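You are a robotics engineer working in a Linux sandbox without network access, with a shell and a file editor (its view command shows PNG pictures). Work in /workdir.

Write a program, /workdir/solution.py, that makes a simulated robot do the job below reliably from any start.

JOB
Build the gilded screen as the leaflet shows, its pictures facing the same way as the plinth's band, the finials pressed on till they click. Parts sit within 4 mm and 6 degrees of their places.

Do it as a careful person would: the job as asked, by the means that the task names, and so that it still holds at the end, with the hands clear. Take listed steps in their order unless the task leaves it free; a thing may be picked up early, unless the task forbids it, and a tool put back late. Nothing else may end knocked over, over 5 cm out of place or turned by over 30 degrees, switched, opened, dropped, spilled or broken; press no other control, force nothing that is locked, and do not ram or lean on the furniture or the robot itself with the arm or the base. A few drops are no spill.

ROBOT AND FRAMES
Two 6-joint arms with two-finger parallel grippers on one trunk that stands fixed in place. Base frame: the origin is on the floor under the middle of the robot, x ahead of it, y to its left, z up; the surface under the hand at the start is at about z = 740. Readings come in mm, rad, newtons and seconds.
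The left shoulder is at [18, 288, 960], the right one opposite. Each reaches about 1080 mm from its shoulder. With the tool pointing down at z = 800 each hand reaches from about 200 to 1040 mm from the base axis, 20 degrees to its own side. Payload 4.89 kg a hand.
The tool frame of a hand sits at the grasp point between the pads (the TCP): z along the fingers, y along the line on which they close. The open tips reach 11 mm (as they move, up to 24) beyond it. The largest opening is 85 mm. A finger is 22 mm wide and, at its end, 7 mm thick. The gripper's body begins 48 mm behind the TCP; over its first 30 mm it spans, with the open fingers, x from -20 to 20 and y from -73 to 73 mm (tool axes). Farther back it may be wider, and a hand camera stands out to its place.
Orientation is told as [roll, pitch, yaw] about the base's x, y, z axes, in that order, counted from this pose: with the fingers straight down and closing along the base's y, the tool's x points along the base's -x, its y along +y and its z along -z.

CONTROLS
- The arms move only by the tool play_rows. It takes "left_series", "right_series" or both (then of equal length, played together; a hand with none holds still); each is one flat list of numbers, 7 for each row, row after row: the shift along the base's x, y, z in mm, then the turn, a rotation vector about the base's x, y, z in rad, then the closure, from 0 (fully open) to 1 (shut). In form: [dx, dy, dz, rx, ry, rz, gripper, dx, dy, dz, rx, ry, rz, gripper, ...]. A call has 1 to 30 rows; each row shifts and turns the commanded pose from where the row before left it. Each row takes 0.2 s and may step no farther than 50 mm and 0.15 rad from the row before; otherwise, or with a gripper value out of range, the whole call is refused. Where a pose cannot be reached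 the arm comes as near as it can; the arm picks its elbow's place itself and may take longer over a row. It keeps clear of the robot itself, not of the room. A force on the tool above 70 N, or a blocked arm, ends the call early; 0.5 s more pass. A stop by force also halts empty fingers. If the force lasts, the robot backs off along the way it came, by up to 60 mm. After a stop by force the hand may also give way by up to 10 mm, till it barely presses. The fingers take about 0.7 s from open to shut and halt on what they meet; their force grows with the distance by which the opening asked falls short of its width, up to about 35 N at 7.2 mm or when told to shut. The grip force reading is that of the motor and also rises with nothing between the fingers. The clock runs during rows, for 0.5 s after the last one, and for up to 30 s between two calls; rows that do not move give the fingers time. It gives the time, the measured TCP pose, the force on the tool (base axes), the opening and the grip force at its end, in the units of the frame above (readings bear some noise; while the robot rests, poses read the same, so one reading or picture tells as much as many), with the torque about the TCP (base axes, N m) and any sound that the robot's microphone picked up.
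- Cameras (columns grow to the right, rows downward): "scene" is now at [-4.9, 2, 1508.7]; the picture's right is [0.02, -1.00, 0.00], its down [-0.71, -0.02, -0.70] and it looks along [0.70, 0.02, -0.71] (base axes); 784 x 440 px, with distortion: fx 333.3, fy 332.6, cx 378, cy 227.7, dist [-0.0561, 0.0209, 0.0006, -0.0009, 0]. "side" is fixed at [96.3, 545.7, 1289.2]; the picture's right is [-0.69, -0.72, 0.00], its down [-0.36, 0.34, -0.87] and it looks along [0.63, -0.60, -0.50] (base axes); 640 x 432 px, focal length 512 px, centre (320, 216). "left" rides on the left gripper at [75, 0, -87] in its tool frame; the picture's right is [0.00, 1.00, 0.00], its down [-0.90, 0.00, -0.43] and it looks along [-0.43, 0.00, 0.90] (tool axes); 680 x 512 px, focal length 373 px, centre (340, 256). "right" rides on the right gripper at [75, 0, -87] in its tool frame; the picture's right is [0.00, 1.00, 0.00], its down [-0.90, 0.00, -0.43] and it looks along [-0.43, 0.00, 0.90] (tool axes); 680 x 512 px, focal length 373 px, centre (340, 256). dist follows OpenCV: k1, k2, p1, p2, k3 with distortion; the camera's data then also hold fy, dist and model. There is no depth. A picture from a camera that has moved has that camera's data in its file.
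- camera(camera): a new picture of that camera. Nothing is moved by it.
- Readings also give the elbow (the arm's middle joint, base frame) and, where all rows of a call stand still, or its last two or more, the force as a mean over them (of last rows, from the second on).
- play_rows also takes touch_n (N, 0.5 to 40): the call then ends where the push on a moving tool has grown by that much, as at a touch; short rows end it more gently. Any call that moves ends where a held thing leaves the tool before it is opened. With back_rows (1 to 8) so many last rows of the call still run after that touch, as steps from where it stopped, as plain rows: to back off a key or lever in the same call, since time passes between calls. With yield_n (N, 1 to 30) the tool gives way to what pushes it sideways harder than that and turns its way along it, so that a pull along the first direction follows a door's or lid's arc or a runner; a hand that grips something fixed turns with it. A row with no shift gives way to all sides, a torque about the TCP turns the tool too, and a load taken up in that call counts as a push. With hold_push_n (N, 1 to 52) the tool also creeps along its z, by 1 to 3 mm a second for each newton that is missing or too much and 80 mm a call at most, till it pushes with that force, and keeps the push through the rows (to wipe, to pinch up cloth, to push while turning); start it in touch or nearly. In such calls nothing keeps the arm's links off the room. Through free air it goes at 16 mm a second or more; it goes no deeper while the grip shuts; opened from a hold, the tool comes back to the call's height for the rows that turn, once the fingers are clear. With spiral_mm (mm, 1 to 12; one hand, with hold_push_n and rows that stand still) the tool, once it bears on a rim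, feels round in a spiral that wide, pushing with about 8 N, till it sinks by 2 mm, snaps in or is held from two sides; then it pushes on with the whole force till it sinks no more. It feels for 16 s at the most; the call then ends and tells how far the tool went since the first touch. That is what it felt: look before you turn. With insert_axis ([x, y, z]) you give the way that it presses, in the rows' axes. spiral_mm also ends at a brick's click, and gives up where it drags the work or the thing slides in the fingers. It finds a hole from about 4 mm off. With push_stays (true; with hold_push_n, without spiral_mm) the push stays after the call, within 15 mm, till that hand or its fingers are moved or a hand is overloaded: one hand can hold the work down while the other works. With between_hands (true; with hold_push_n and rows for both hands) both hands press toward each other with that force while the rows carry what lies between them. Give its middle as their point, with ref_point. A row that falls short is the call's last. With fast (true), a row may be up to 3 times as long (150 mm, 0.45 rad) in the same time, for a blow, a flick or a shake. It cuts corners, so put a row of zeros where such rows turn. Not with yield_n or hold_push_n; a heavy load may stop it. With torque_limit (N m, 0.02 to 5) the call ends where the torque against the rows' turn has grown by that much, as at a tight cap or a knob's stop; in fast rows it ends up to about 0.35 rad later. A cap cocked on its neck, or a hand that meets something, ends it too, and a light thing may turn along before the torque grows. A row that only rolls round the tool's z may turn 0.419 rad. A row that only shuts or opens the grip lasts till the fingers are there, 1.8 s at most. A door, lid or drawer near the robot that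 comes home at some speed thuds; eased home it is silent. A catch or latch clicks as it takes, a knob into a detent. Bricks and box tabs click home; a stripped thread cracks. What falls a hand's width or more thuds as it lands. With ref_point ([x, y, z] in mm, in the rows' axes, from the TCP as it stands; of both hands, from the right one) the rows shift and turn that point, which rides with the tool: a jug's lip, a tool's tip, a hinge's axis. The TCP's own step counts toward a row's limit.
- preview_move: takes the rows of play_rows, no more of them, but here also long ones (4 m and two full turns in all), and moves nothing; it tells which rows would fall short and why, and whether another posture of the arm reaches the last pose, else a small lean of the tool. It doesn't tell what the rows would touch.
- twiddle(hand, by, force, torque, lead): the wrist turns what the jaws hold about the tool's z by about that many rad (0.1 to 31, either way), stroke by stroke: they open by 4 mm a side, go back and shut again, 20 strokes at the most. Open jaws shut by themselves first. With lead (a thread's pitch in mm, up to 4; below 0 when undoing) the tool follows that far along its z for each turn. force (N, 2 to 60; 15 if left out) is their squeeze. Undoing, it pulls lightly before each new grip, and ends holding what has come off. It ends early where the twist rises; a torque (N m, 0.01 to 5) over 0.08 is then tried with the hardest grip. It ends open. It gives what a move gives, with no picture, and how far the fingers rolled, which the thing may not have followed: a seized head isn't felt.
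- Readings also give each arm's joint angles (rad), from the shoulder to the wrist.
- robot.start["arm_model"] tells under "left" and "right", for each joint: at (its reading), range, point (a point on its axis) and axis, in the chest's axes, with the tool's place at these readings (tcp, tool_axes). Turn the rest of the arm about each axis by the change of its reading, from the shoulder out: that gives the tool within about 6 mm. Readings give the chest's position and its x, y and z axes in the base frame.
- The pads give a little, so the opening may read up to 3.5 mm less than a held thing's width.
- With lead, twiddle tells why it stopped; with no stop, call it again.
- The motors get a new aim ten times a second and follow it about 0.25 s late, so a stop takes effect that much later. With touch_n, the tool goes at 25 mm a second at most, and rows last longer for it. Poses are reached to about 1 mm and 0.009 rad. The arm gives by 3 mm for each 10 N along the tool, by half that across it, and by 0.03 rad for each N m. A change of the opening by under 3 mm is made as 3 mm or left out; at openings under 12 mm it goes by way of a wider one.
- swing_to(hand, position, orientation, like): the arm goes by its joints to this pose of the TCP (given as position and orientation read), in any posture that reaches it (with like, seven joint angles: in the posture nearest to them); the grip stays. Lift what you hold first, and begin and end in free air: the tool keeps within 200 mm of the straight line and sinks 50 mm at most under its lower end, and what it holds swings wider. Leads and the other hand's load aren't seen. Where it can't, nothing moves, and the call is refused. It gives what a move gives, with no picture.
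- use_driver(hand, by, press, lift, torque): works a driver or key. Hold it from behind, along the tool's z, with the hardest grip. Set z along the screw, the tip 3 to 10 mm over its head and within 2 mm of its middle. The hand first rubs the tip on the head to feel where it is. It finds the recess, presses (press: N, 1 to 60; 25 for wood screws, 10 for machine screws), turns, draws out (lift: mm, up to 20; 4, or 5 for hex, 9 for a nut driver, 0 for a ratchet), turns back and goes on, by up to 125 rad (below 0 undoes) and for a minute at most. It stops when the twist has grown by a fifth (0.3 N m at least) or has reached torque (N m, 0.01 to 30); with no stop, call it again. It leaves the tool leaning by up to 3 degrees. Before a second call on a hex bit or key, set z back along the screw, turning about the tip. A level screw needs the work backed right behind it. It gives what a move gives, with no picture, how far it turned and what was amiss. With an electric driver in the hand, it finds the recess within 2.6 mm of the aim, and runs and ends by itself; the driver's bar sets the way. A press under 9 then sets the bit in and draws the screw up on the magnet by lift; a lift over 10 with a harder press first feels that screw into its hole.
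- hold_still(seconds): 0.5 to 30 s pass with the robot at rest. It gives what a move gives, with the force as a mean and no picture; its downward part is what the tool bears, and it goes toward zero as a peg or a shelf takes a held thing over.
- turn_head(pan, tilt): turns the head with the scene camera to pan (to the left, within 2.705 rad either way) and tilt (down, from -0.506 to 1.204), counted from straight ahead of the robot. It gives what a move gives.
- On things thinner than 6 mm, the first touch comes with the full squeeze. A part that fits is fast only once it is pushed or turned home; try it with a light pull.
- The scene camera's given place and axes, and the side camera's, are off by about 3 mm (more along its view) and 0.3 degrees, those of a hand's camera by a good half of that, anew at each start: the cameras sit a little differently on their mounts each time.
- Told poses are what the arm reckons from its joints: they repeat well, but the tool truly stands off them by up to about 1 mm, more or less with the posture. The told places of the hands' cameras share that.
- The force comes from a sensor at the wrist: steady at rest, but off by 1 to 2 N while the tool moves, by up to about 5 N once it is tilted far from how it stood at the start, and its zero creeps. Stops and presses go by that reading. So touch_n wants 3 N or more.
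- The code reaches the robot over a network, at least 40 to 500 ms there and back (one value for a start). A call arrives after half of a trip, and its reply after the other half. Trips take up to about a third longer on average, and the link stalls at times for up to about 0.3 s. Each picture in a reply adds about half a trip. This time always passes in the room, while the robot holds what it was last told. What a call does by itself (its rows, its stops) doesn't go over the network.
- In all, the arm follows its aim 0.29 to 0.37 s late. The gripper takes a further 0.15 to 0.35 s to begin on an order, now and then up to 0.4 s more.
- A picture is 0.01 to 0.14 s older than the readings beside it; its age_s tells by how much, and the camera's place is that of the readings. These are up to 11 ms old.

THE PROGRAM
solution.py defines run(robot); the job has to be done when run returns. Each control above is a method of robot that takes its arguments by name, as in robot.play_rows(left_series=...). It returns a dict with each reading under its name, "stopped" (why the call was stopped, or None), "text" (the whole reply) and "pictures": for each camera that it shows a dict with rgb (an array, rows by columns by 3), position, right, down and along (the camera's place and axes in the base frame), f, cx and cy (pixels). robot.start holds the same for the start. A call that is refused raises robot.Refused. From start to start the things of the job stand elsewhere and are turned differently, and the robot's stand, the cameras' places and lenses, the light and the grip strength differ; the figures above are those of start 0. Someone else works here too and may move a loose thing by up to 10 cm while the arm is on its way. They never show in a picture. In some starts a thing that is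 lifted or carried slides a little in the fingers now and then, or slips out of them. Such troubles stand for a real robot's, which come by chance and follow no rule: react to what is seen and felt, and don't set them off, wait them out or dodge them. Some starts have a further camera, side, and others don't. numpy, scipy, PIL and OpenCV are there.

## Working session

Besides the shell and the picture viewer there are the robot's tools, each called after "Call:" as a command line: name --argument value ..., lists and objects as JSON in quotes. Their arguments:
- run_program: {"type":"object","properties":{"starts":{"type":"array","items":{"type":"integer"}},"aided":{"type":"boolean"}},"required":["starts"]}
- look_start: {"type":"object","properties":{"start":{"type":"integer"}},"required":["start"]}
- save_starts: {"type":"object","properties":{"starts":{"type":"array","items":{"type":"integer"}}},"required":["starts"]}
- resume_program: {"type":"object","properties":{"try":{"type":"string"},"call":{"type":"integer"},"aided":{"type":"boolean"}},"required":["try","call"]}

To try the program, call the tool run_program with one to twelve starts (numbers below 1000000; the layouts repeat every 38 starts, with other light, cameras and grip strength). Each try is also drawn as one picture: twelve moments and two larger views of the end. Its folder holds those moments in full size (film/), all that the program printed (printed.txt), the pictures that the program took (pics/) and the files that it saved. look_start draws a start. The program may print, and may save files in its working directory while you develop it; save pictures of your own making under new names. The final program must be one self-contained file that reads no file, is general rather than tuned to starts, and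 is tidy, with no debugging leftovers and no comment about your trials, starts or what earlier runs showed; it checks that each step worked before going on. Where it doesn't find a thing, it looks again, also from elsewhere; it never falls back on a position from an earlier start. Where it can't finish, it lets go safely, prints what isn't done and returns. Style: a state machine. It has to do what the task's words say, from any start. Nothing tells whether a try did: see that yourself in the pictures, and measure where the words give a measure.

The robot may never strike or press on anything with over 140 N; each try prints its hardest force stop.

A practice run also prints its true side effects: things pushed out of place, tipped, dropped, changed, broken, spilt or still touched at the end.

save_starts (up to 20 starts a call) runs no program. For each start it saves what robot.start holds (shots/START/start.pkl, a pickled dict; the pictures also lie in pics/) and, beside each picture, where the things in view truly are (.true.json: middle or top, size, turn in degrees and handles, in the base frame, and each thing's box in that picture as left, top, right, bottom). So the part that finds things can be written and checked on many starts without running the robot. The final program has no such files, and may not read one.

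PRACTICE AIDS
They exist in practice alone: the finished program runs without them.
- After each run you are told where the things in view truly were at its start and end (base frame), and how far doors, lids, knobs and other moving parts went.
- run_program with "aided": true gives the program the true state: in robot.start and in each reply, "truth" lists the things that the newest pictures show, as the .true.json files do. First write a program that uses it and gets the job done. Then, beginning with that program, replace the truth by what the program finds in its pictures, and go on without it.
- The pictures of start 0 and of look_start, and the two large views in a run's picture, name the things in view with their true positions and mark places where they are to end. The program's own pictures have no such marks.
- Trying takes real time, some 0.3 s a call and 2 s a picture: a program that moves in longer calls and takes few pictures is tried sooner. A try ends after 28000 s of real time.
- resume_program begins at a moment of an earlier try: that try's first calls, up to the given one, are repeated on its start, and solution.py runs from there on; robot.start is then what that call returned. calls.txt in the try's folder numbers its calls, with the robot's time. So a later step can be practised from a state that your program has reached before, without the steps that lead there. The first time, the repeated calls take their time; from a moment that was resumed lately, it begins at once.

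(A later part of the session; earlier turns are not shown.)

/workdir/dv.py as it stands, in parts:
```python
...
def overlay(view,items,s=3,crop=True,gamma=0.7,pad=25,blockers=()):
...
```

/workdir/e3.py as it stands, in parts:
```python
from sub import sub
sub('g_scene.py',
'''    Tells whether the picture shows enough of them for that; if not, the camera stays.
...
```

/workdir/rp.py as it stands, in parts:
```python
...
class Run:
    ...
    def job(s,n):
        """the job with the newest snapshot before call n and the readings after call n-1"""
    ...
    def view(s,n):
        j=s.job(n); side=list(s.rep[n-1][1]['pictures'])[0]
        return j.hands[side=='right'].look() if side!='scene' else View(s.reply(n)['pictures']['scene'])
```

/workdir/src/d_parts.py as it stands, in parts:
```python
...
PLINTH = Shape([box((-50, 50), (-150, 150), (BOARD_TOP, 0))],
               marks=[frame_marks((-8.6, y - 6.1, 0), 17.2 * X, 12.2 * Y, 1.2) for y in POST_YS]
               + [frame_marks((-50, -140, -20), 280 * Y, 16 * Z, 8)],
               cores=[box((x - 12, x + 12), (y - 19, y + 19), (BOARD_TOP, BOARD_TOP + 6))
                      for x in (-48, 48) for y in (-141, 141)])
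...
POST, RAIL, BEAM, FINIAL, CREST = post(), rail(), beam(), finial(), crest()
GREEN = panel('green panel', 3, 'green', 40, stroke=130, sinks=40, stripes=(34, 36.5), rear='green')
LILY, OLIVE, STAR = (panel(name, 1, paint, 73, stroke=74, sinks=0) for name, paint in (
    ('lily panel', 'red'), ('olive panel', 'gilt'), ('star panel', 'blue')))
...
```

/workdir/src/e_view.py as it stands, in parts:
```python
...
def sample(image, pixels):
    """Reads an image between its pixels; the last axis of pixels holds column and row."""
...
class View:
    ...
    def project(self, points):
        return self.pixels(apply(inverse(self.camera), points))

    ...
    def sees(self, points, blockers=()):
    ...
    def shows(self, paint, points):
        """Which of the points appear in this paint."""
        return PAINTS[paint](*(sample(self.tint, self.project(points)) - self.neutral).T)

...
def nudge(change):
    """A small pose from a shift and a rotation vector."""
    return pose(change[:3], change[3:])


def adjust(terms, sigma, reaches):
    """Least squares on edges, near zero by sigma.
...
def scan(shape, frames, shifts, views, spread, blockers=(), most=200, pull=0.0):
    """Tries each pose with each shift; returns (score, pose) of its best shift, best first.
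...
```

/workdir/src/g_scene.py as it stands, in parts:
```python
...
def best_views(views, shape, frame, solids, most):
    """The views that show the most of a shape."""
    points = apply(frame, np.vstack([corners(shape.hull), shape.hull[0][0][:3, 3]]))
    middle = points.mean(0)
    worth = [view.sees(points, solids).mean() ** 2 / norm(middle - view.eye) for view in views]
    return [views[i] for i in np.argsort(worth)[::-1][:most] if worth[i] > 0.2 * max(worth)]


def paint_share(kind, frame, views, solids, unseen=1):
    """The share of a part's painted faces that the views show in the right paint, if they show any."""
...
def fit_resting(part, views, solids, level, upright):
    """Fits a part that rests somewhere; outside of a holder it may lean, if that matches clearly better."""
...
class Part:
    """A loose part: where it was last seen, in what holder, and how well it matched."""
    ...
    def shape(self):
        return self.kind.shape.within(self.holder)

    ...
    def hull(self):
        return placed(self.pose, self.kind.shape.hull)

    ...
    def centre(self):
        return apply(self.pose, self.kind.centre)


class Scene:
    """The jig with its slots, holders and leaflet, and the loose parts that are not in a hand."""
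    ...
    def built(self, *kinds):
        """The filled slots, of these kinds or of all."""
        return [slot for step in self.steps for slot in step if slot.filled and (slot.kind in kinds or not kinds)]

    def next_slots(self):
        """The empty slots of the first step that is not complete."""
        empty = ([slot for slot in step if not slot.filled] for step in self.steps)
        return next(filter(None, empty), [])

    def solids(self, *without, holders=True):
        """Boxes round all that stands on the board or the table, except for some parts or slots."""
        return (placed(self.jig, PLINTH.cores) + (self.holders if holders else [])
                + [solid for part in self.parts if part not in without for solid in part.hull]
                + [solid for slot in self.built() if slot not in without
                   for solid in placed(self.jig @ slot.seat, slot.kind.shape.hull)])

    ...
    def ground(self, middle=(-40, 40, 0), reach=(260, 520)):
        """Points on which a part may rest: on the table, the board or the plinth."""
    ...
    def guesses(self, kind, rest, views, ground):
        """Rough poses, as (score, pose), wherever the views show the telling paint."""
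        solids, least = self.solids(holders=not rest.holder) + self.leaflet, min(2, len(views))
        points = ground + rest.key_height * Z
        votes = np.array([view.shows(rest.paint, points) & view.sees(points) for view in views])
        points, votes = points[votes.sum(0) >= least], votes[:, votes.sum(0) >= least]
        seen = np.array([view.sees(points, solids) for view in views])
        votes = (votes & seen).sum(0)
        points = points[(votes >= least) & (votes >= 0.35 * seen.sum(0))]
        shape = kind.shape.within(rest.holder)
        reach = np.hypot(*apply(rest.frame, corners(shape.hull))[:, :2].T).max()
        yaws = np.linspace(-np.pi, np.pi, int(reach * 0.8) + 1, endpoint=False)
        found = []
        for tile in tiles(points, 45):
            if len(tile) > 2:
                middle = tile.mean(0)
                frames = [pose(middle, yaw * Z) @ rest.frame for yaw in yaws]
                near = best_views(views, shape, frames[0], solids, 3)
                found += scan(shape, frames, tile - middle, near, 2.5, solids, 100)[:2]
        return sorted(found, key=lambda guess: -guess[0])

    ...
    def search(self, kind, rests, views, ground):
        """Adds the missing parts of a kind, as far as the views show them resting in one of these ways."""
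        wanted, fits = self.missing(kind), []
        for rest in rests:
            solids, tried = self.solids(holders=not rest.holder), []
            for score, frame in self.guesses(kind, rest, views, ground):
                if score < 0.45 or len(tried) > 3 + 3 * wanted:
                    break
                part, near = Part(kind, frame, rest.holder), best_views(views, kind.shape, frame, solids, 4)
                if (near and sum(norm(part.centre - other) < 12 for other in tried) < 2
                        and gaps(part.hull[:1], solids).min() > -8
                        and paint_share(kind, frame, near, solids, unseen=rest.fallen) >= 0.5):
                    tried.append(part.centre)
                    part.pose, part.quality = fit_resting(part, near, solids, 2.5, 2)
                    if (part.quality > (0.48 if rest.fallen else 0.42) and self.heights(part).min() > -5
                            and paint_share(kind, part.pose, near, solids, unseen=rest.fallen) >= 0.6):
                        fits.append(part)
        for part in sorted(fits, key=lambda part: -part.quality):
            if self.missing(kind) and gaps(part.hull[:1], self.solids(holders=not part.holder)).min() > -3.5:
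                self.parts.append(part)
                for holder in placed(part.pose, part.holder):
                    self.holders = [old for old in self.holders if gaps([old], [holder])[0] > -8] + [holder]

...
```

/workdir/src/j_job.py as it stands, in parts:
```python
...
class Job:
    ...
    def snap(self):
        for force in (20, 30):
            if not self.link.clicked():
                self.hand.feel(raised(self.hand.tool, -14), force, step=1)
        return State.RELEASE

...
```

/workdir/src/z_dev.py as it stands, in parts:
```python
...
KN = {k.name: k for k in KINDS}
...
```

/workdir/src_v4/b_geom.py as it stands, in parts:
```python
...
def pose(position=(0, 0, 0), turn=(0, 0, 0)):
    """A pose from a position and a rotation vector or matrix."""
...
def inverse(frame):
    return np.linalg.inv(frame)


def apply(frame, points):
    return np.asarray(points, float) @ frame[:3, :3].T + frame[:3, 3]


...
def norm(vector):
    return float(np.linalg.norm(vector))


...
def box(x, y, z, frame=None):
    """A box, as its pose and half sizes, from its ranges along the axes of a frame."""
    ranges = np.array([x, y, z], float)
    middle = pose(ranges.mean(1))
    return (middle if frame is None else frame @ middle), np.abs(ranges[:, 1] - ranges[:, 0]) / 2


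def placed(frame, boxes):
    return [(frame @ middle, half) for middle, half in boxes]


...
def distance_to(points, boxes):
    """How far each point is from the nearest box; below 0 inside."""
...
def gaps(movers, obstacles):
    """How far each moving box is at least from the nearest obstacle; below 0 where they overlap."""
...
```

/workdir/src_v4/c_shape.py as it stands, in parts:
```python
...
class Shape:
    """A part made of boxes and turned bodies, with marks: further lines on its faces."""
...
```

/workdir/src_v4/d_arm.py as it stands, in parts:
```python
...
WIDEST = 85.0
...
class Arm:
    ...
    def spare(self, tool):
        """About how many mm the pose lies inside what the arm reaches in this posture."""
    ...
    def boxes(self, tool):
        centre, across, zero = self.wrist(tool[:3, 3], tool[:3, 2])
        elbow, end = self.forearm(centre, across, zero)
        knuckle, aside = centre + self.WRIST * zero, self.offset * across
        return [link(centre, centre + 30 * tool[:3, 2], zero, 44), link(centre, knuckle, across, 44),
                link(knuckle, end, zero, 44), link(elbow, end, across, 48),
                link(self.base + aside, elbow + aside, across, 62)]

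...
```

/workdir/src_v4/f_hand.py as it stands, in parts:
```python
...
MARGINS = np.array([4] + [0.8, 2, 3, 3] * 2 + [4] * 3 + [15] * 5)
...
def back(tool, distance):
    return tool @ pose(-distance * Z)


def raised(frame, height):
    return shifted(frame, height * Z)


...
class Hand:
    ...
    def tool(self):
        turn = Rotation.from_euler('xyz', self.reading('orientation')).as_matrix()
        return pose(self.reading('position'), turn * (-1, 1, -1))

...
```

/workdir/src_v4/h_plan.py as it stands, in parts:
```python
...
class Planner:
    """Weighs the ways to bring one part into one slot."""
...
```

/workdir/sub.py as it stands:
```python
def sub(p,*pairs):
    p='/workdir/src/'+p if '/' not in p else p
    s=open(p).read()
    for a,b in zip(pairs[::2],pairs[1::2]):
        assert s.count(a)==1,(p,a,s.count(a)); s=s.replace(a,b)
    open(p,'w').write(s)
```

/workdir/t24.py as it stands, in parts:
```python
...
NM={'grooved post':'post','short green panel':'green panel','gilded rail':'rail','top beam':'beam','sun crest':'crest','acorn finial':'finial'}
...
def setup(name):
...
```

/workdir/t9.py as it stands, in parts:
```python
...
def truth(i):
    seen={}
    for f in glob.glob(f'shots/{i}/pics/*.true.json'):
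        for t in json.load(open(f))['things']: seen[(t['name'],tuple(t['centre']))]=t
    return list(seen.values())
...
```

View /workdir/v/o.png

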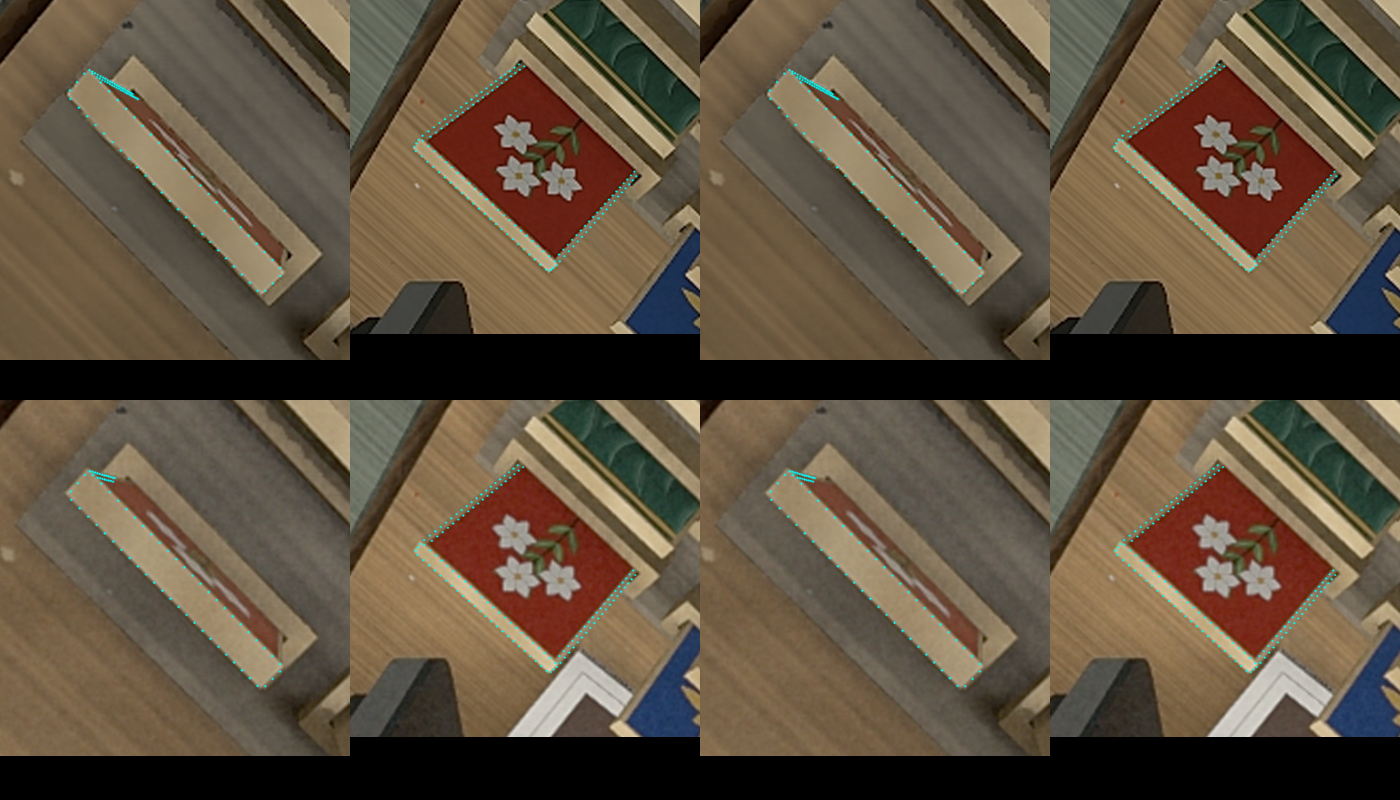

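```bash
cd /workdir && cat > e4.py <<'E'
from sub import sub
sub('g_scene.py',
'''                found += scan(shape, frames, tile - middle, near, 2.5, solids, 100)[:2]
''','''                best = scan(shape, frames, tile - middle, near, 2.5, solids, 100)[:8]
                found += itertools.islice(((score, frame) for score, frame in best if score > 0.45
                                           and paint_share(kind, frame, near, solids, unseen=rest.fallen) >= 0.5), 2)
''',
'''                if score < 0.45 or len(tried) > 3 + 3 * wanted:
''','''                if len(tried) > 3 + 3 * wanted:
''',
"for score, frame in self.guesses(kind, rest, views, ground):","for frame in self.guesses(kind, rest, views, ground):",
'''                        and gaps(part.hull[:1], solids).min() > -8
                        and paint_share(kind, frame, near, solids, unseen=rest.fallen) >= 0.5):
''','''                        and gaps(part.hull[:1], solids).min() > -8):
''',
'"""Rough poses, as (score, pose), wherever the views show the telling paint."""','"""Rough poses wherever the views show the telling paint, the likeliest first."""',
"return sorted(found, key=lambda guess: -guess[0])","return [frame for _, frame in sorted(found, key=lambda guess: -guess[0])]")
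E
python e4.py && python build.py dev stop=0 && time OMP_NUM_THREADS=1 python t24.py 018_start21 018_start22 018_start23 018_start24 018_start26 018_start27 018_start58 018_start63 017_start18 017_start14
```

```text
21 n15: po q62 d1.6 6s| gr q77 d0.6 1s| li!0 q100 d0.0 0s| st q68 d1.4 1s| ol q71 d1.0 2s| cr q73 d1.7 2s| be q70 d0.7 6s| ra q58 d2.6 8s| fi q57 d1.6 4s| 281MB
22 n15: po q63 d2.4 6s| gr q63 d1.0 1s| li q51 d0.8 1s| st q58 d1.0 1s| ol q66 d0.8 3s| cr q71 d0.9 3s| be q65 d1.3 6s| ra q56 d1.9 12s| fi q56 d1.9 5s| 288MB
23 n15: po q59 d3.3 5s| gr q61 d1.2 2s| li q44 d1.7 1s| st q48 d1.5 1s| ol q61 d1.2 2s| cr q62 d2.1 2s| be q61 d1.1 6s| ra q57 d3.7 8s| fi q58 d1.7 4s| 306MB
24 n15: po q53 d5.5 5s| gr q67 d2.0 1s| li q49 d2.4 1s| st q56 d2.2 1s| ol q63 d2.2 3s| cr q67 d1.7 2s| be q69 d1.8 6s| ra q56 d1.9 10s| fi q48 d2.5 4s| 302MB
26 n15: po!3 q48 d1.2 6s| gr q67 d1.0 1s| li q48 d2.1 1s| st q55 d1.1 1s| ol q66 d1.5 2s| cr q66 d0.5 3s| be q74 d0.9 6s| ra q64 d1.7 11s| fi!3 q71 d1.5 5s| 306MB
27 n15: po q61 d1.3 5s| gr q69 d1.2 1s| li q61 d1.7 0s| st q64 d1.4 1s| ol q67 d1.6 2s| cr q67 d0.8 2s| be q82 d1.1 6s| ra!2 q76 d1.2 8s| fi!1 q82 d239.9 5s| 306MB
20 n15: po q53 d2.7 5s| gr q70 d1.7 1s| li!0 q100 d0.0 0s| st q62 d2.3 1s| ol q65 d2.3 2s| cr q67 d1.7 2s| be q60 d1.9 5s| ra q54 d1.6 7s| fi!3 q75 d2.1 2s| 306MB
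25 n15: po q51 d1.6 5s| gr q57 d4.9 1s| li!0 q100 d0.0 0s| st q52 d4.4 1s| ol q58 d4.8 2s| cr q60 d4.8 2s| be q61 d1.1 6s| ra!2 q67 d0.5 10s| fi q57 d0.6 5s| 306MB
18 n15: po q50 d2.4 5s| gr q64 d2.7 1s| li!0 q100 d0.0 0s| st q54 d2.8 1s| ol q62 d2.5 2s| cr q65 d3.1 2s| be q47 d3.5 5s| ra q59 d2.8 10s| fi q50 d3.1 4s| 306MB
14 n15: po q47 d3.0 5s| gr q64 d7.4 1s| li q55 d1.7 1s| st q59 d1.2 1s| ol q72 d1.5 2s| cr q73 d2.0 2s| be q75 d1.0 5s| ra q64 d2.3 7s| fi!2 q49 d100.2 3s| 306MB
real	2m48.940s
user	5m25.028s
sys	0m1.466s
```

```bash
cd /workdir && cat > t56.py <<'E'
from t24 import *
for name in sys.argv[1:]:
    r,s,sc,V=setup(name); g=sc.ground()
    for k in (POST,GREEN): sc.search(k,k.rests[:1],V,g)
    sol=sc.solids(holders=False); rest=LILY.rests[0]
    t=[t for t in truth(s) if t['name']=='lily panel'][0]; P=pose(np.array(t['centre'])-(0,0,36.5)); key=apply(P,(-4,24,60))
    print(name,t['centre'],[(bool(v.shows('red',key[None])[0]),bool(v.sees(key[None],sol+sc.leaflet)[0]),sample(v.tint,v.project(key[None]))[0].round(2).tolist()) for v in V if v.sees(key[None])[0]])
    for f in sc.guesses(LILY,rest,V,g)[:4]:
        p=Part(LILY,f,rest.holder); near=best_views(V,LILY.shape,f,sol,4); F,q=fit_resting(p,near,sol,2.5,2); print('  ',p.centre.round(),f[:2,0].round(2),len(near),round(q,2),apply(F,LILY.centre).round(),paint_share(LILY,F,near,sol,0))
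E
OMP_NUM_THREADS=1 python t56.py 018_start21 018_start58 018_start23
```

```text
018_start21 [759.0, -290.0, 792.0] [(True, True, [-0.7200000286102295, 1.2200000286102295, 4.0]), (False, True, [0.0, 0.41999998688697815, 4.28000020980835])]
018_start58 [759.0, -340.0, 792.0] [(True, True, [-0.7099999785423279, 1.2000000476837158, 4.170000076293945]), (True, True, [-0.18000000715255737, 0.6100000143051147, 4.289999961853027])]
018_start23 [859.0, -440.0, 792.0] [(True, True, [-0.699999988079071, 1.1699999570846558, 4.130000114440918]), (True, True, [-0.6899999976158142, 1.190000057220459, 4.150000095367432]), (True, True, [-0.2199999988079071, 0.6100000143051147, 4.340000152587891])]
   [ 860. -441.  792.] [1.   0.07] 3 0.44 [ 859. -440.  794.] 1.0
   [ 860. -440.  792.] [0.98 0.2 ] 3 0.43 [ 860. -440.  791.] 1.0
   [ 863. -441.  792.] [1.   0.07] 3 0.44 [ 859. -440.  794.] 1.0
   [ 863. -442.  792.] [ 1.   -0.07] 3 0.44 [ 859. -440.  794.] 1.0
```

```bash
cd /workdir && cat > t57.py <<'E'
from t24 import *
np.set_printoptions(precision=1,suppress=True,linewidth=200)
def go(name):
    r=Run(name); s=int(r.dir.split('start')[1])%38; first=min(r.R['snaps']); snap=r.R['snaps'][first]; T=truth(s); out=name
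    crest=[t for t in T if t['name']=='sun crest'][0]['centre']; sc=Scene(pose((crest[0]+75,crest[1]+345,782)))
    for t in T:
        k=KN[NM.get(t['name'],t['name'])]; rest=k.rests[0]
        if rest.holder: sc.parts.append(Part(k,pose((*t['centre'][:2],752+rest.key_height+rest.frame[2,3])),rest.holder)); sc.holders+=placed(sc.parts[-1].pose,rest.holder)
    for i,side in enumerate(('left','right')):
        V=[r.view(n) for n in r.files if 6<n<=min(first,42) and list(r.rep[n-1][1]['pictures'])[0]==side]; C=snap['hands'][i][0]
        for v in V: v.camera=v.told@C
        B=[(PLINTH,sc.jig,sc.solids()[len(PLINTH.cores):])]+[(p.shape,p.pose,[x for x in sc.solids(p) if distance_to(p.centre[None],[x])[0]>0]) for p in sc.parts]
        terms=[(v,sh,bl,lambda x,v=v,f=f:inverse(v.told@C@nudge(x))@f) for v in V for sh,f,bl in B]
        x,m=adjust(terms,[3,3,3,.01,.01,.01],(8,6,5,4,3,3,2,2,1.5,1.5)); D=C@nudge(x)
        q0=adjust(terms,[1e-4]*6,(1.5,))[1]
        p=np.array([0,10,110.]); far=np.array([0,0,300.])
        f=lambda M:np.r_[M[:3,3],np.degrees(Rotation.from_matrix(M[:3,:3]).as_rotvec())*10]
        out+=f"\n  {side[0]} n{len(V)} mine {f(C)} best {f(D)} q {q0[:,0].sum()/q0[:,1].sum():.2f}>{m[:,0].sum()/m[:,1].sum():.2f} mine-best at pads {apply(C,p)-apply(D,p)} far {apply(C,far)-apply(D,far)} raw far {far-apply(D,far)}"
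    return out
from multiprocessing import Pool
cv2.setNumThreads(1)
for o in Pool(2).imap(go,sys.argv[1:]): print(o)
E
time OMP_NUM_THREADS=1 python t57.py 018_start21 018_start22 018_start23 018_start24 018_start26 018_start27 018_start58 018_start63 017_start18 017_start14
```

```text
018_start21
  l n9 mine [ 0.8  1.6 -1.6  0.1 -0.4 -0.1] best [ 1.8  1.6 -1.6  2.6 -1.5 -0. ] q 0.37>0.69 mine-best at pads [-0.7  0.5 -0.1] far [-0.4  1.3 -0. ] raw far [-1.  -0.3  1.6]
  r n6 mine [ 0.4  0.2 -0.1 -0.2 -0.4 -1.1] best [ 0.4  0.4  0.4  0.2 -0.4 -2. ] q 0.72>0.77 mine-best at pads [ 0.  -0.1 -0.5] far [ 0.  -0.  -0.5] raw far [-0.2 -0.3 -0.4]
018_start22
  l n7 mine [-2.1 -0.1 -2.5 -0.3 -0.1 -0.5] best [-3.1  2.3 -1.6  2.4 -0.3  0.1] q 0.32>0.69 mine-best at pads [ 1.1 -1.9 -0.9] far [ 1.1 -1.  -0.9] raw far [ 3.3 -1.1  1.6]
  r n9 mine [ 3.  -2.3  3.3 -0.3 -0.6 -1.2] best [ 2.3 -2.5  3.5 -0.7 -1.2 -1.6] q 0.51>0.71 mine-best at pads [ 0.8  0.2 -0.2] far [ 1.   0.  -0.2] raw far [-1.7  2.2 -3.5]
018_start23
  l n7 mine [-0.1 -0.8  0.3 -0.1 -1.  -1.8] best [-0.7 -1.7  1.3  1.5 -3.4 -3.3] q 0.31>0.67 mine-best at pads [ 1.1  1.1 -1. ] far [ 1.9  1.7 -1. ] raw far [ 2.5  2.4 -1.3]
  r n9 mine [-0.   0.7  3.1  0.3  0.4  0.3] best [-0.3  2.3  2.   3.9  2.   0.5] q 0.51>0.64 mine-best at pads [-0.  -0.9  1.1] far [-0.6  0.3  1.2] raw far [-0.7 -0.2 -1.9]
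018_start24
  l n7 mine [ 0.5  0.5 -4.8 -0.4 -0.7 -1. ] best [-0.4  0.4 -4.5 -1.9 -1.4  0.3] q 0.29>0.61 mine-best at pads [ 1.1 -0.3 -0.3] far [ 1.3 -0.8 -0.3] raw far [ 1.2 -1.5  4.5]
  r n9 mine [ 0.3  0.9  3.3 -0.4  0.   0.6] best [-0.7 -1.7  3.6 -2.8 -0.6  1.8] q 0.44>0.60 mine-best at pads [ 1.1  2.1 -0.3] far [ 1.3  1.3 -0.3] raw far [ 1.   0.2 -3.6]
018_start26
  l n7 mine [ 1.5  1.  -4.2 -0.2  0.6  1.2] best [ 1.5 -0.2 -4.  -0.4  1.6  1. ] q 0.42>0.78 mine-best at pads [-0.1  1.2 -0.2] far [-0.5  1.1 -0.2] raw far [-2.3 -0.   4. ]
  r n9 mine [ 1.1  0.  -2.2 -0.1 -0.1 -0.2] best [ 0.9 -0.2 -1.9  0.6 -0.3  0.8] q 0.58>0.70 mine-best at pads [ 0.2  0.4 -0.4] far [ 0.2  0.6 -0.3] raw far [-0.8  0.5  1.9]
018_start27
  l n7 mine [ 0.5  0.3 -1.2 -0.3 -0.1 -0.2] best [ 0.8  1.1 -1.7  1.7 -1.3  0.3] q 0.64>0.69 mine-best at pads [-0.1 -0.4  0.5] far [0.3 0.3 0.5] raw far [-0.1 -0.2  1.7]
  r n9 mine [ 0.1 -0.4 -3.9 -0.4 -0.  -0. ] best [-0.3 -0.1 -3.5  1.7  2.2  0.4] q 0.43>0.73 mine-best at pads [-0.   0.1 -0.4] far [-0.8  0.8 -0.3] raw far [-0.8  1.   3.5]
018_start58
  l n10 mine [-3.4  1.9 -1.2 -0.5 -0.1 -1. ] best [-3.7  2.8 -0.8 -0.6  2.3 -2.3] q 0.51>0.66 mine-best at pads [-0.2 -0.9 -0.4] far [-0.9 -1.  -0.4] raw far [ 2.5 -3.1  0.8]
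  r n6 mine [ 0.8 -0.1 -3.1 -0.1  0.3  1.4] best [-0.6 -2.2 -2.2 -1.   1.6  3.4] q 0.46>0.65 mine-best at pads [ 1.2  1.9 -0.9] far [ 0.7  1.7 -0.9] raw far [-0.2  1.7  2.2]
018_start63
  l n9 mine [-0.1  1.6 -0.5 -0.3  0.7  0.6] best [-0.4  1.7 -0.3 -0.8  2.1  1.7] q 0.57>0.64 mine-best at pads [-0.  -0.2 -0.2] far [-0.5 -0.4 -0.2] raw far [-0.8 -2.1  0.3]
  r n6 mine [-0.2 -0.6 -0.5 -0.   0.1  0.5] best [-2.6 -5.1 -1.6 -0.4  3.5  2.1] q 0.21>0.49 mine-best at pads [1.8 4.4 1.1] far [0.7 4.2 1.1] raw far [0.8 4.9 1.6]
017_start18
  l n9 mine [ 1.4 -0.9 -1.  -0.2  0.2  1. ] best [ 1.2 -0.8 -0.9  2.  -3.1  2.7] q 0.30>0.64 mine-best at pads [ 0.8  0.3 -0.1] far [ 1.9  1.  -0. ] raw far [0.4 1.9 0.9]
  r n6 mine [ 0.6 -0.2 -0.  -0.5 -0.3  0.3] best [-2.  -3.8  0.3 -2.9  2.5  1.5] q 0.33>0.55 mine-best at pads [ 2.   3.2 -0.3] far [ 1.1  2.4 -0.4] raw far [ 0.7  2.3 -0.3]
017_start14
  l n7 mine [-1.3 -0.2  0.7 -0.3 -0.2 -0.5] best [-1.9  1.5  0.3 -0.4  0.7  2.3] q 0.37>0.58 mine-best at pads [ 0.5 -1.8  0.4] far [ 0.2 -1.8  0.4] raw far [ 1.6 -1.7 -0.3]
  r n9 mine [-3.1 -0.  -2.4 -0.2 -0.6 -0.6] best [-3.1 -0.5 -1.6  0.4 -1.2  0. ] q 0.59>0.73 mine-best at pads [ 0.1  0.5 -0.9] far [ 0.3  0.7 -0.9] raw far [3.8 0.7 1.6]
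real	0m15.521s
user	0m28.525s
sys	0m0.396s
```

```bash
cd /workdir && cat > e4.py <<'E'
from sub import sub
sub('g_scene.py',
'''        solids, least = self.solids(holders=not rest.holder) + self.leaflet, min(2, len(views))
''','''        solids = self.solids(holders=not rest.holder) + self.leaflet
''',
'''        points, votes = points[votes.sum(0) >= least], votes[:, votes.sum(0) >= least]
''','''        points, votes = points[votes.any(0)], votes[:, votes.any(0)]
''',
'''        votes = (votes & seen).sum(0)
        points = points[(votes >= least) & (votes >= 0.35 * seen.sum(0))]
''','''        points = points[(votes & seen).sum(0) > 0.35 * seen.sum(0)]
''')
E
python e4.py; cat > t58.py <<'E'
from rp import *
import collections
def why(j,part,slot):
    s=j.scene; P=Planner(j.hands,s,part,slot)
    names=['plinth']*len(PLINTH.cores)+['holder']*len(s.holders)+[p.kind.name for p in s.parts if p is not part for _ in p.hull]+['built' for x in s.built() for _ in x.kind.shape.hull]+['board','table','cl1','cl2','leaflet']
    assert len(names)==len(P.obstacles)
    bn=['palm']+['pad','knuckle','link','link2']*2+['wrist','hump','cam']+['arm']*5
    print('rest',apply(inverse(s.jig)@P.rest,part.kind.centre).round(1),(inverse(s.jig)@P.rest)[:3,1].round(2),(inverse(s.jig)@P.rest)[:3,2].round(2))
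    for h in j.hands:
      res=[]
      for g,c in zip(part.kind.grasps,P.pick_costs):
        if c>9: continue
        t=P.rest@g.tool; op=min(g.width+9,WIDEST); worst=(99,)
        for tt,o in [(t,g.width),(raised(t,40),g.width)]+[(back(t,f),op) for f in (0,12,35,70)]:
            sp=h.arm.spare(tt)/2
            if sp<worst[0]: worst=(sp,'reach','')
            B=h.boxes(tt,o); G=np.array([gaps(B,[ob])-MARGINS for ob in P.obstacles]); i,k=np.unravel_index(G.argmin(),G.shape)
            if G.min()<worst[0]: worst=(G.min(),names[i],bn[k])
        res.append((worst[0],g.width,worst[1:],g.tool[:3,3].round(1).tolist(),t[:3,2].round(2).tolist(),round(c,1)))
      for w in sorted({r[1] for r in res}):
        for r in sorted([r for r in res if r[1]==w],key=lambda r:-r[0])[:3]: print('  ',h.side,round(r[0],1),*r[1:])
if __name__=='__main__':
    r=Run(sys.argv[1]); ks=sorted(r.R['snaps']); c=min(k for k in ks if k>=int(sys.argv[2])); j=r.job(c+1); slot=j.scene.next_slots()[0]
    for p in j.scene.parts:
        if p.kind is slot.kind: why(j,p,slot)
E
OMP_NUM_THREADS=1 python t58.py 018_start24 341;  OMP_NUM_THREADS=1 python t58.py 018_start23 320
```

```text
rest [ 30.5 421.3 -34. ] [0.95 0.3  0.  ] [-0. -0.  1.]
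   left -65.9 16 ('cl2', 'arm') [-12.3, 30.3, 8.0] [-0.67, -0.74, -0.0] 4.6
   left -66.0 16 ('reach', '') [-8.8, 32.3, 8.0] [-0.67, -0.74, -0.0] 4.1
   left -66.3 16 ('reach', '') [-14.0, 33.3, 8.0] [-0.67, -0.74, -0.0] 5.0
   left -3.8 18 ('cl1', 'link') [0.0, -13.0, 33.1] [-0.0, 0.0, -1.0] 3.4
   left -3.8 18 ('cl1', 'link') [0.0, -13.0, 33.1] [-0.0, 0.0, -1.0] 3.4
   left -3.8 18 ('board', 'pad') [0.0, -17.0, 33.1] [-0.0, 0.0, -1.0] 2.9
   left -0.7 68 ('cl1', 'link') [-4.0, 0.0, 25.8] [-0.0, 0.0, -1.0] 2.8
   left -0.7 68 ('cl1', 'link') [-4.0, 0.0, 22.3] [-0.0, 0.0, -1.0] 2.4
   left -1.5 68 ('cl1', 'link2') [-4.0, 0.0, 19.3] [-0.0, 0.0, -1.0] 2.0
   right -126.1 16 ('leaflet', 'arm') [18.1, -16.3, 8.0] [-0.54, 0.84, 0.0] 4.6
   right -126.1 16 ('leaflet', 'arm') [18.1, -16.3, 8.0] [-0.54, 0.84, 0.0] 4.6
   right -127.6 16 ('leaflet', 'arm') [21.4, -15.4, 8.0] [-0.54, 0.84, 0.0] 5.0
   right -6.2 18 ('cl1', 'palm') [0.0, -14.9, 28.6] [0.67, 0.22, -0.71] 1.7
   right -6.2 18 ('cl1', 'palm') [0.0, -14.9, 28.6] [0.67, 0.22, -0.71] 1.7
   right -6.7 18 ('board', 'knuckle') [0.0, -17.7, 25.7] [0.67, 0.22, -0.71] 1.2
   right -37.6 68 ('built', 'arm') [8.9, 0.0, 23.4] [-0.15, 0.48, -0.87] 2.5
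   right -37.6 68 ('built', 'arm') [8.9, 0.0, 23.4] [-0.15, 0.48, -0.87] 2.5
   right -37.8 68 ('built', 'arm') [9.1, 0.0, 15.8] [-0.15, 0.48, -0.87] 2.2
rest [142.7 393.4 -25.6] [-0.93  0.26  0.25] [0.26 0.01 0.97]
   left -62.9 16 ('reach', '') [-18.1, 16.3, 8.0] [0.01, 1.0, -0.01] 4.6
   left -63.5 16 ('built', 'arm') [-17.6, -21.0, 8.0] [0.26, 0.96, -0.08] 4.5
   left -63.7 16 ('built', 'arm') [-17.6, -17.0, 8.0] [0.26, 0.96, -0.08] 4.0
   left 11.1 18 ('table', 'pad') [0.0, -14.4, 33.3] [-0.01, -0.08, -1.0] 3.4
   left 11.1 18 ('table', 'pad') [0.0, -14.4, 33.3] [-0.01, -0.08, -1.0] 3.4
   left 11.0 18 ('table', 'pad') [0.0, -10.5, 32.2] [-0.01, -0.08, -1.0] 2.9
   left -2.3 68 ('reach', '') [-7.3, 0.0, 21.0] [-0.0, 0.68, -0.74] 2.7
   left -2.6 68 ('reach', '') [-12.6, 0.0, 20.6] [-0.0, 0.68, -0.74] 2.6
   left -2.8 68 ('reach', '') [-9.8, 0.0, 23.4] [-0.0, 0.68, -0.74] 3.1
   right -85.2 16 ('board', 'arm') [-4.0, 41.1, 8.0] [0.93, -0.27, -0.25] 5.0
   right -85.2 16 ('board', 'arm') [-4.0, 41.1, 8.0] [0.93, -0.27, -0.25] 5.0
   right -85.5 16 ('board', 'arm') [0.0, 41.1, 8.0] [0.93, -0.27, -0.25] 4.5
   right -56.2 18 ('reach', '') [0.0, 40.7, 17.1] [0.68, -0.23, -0.7] 3.8
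   right -56.2 18 ('reach', '') [0.0, 40.7, 17.1] [0.68, -0.23, -0.7] 3.8
   right -56.5 18 ('reach', '') [0.0, 42.3, 10.6] [0.83, -0.26, -0.49] 4.1
   right -48.4 68 ('reach', '') [-13.0, 0.0, 15.3] [-0.0, 0.68, -0.74] 2.7
   right -48.4 68 ('reach', '') [-13.0, 0.0, 15.3] [-0.0, 0.68, -0.74] 2.7
   right -49.0 68 ('reach', '') [-12.6, 0.0, 20.6] [-0.0, 0.68, -0.74] 2.6
```

```bash
cd /workdir && cat > t59.py <<'E'
from t24 import *
ims=[]
for name in sys.argv[1:]:
    r,s,sc,V=setup(name); tgt=apply(sc.jig,(60,460,-30))
    V=sorted([v for v in V if v.sees(tgt[None])[0]],key=lambda v:norm(v.project(tgt[None])[0]-v.centre))[:2]
    for v in V:
        ims.append(overlay(v,[(Shape(boxes=[b]),sc.jig) for b in [box((-130,130),(465,600),(-42,13)),box((-130,130),(495,600),(-42,73))]],s=1,crop=False))
cv2.imwrite('v/o.png',np.vstack([np.hstack(ims[i:i+2]) for i in range(0,len(ims),2)]))
E
OMP_NUM_THREADS=1 python t59.py 018_start24 018_start23
```

```text
(no output)
```

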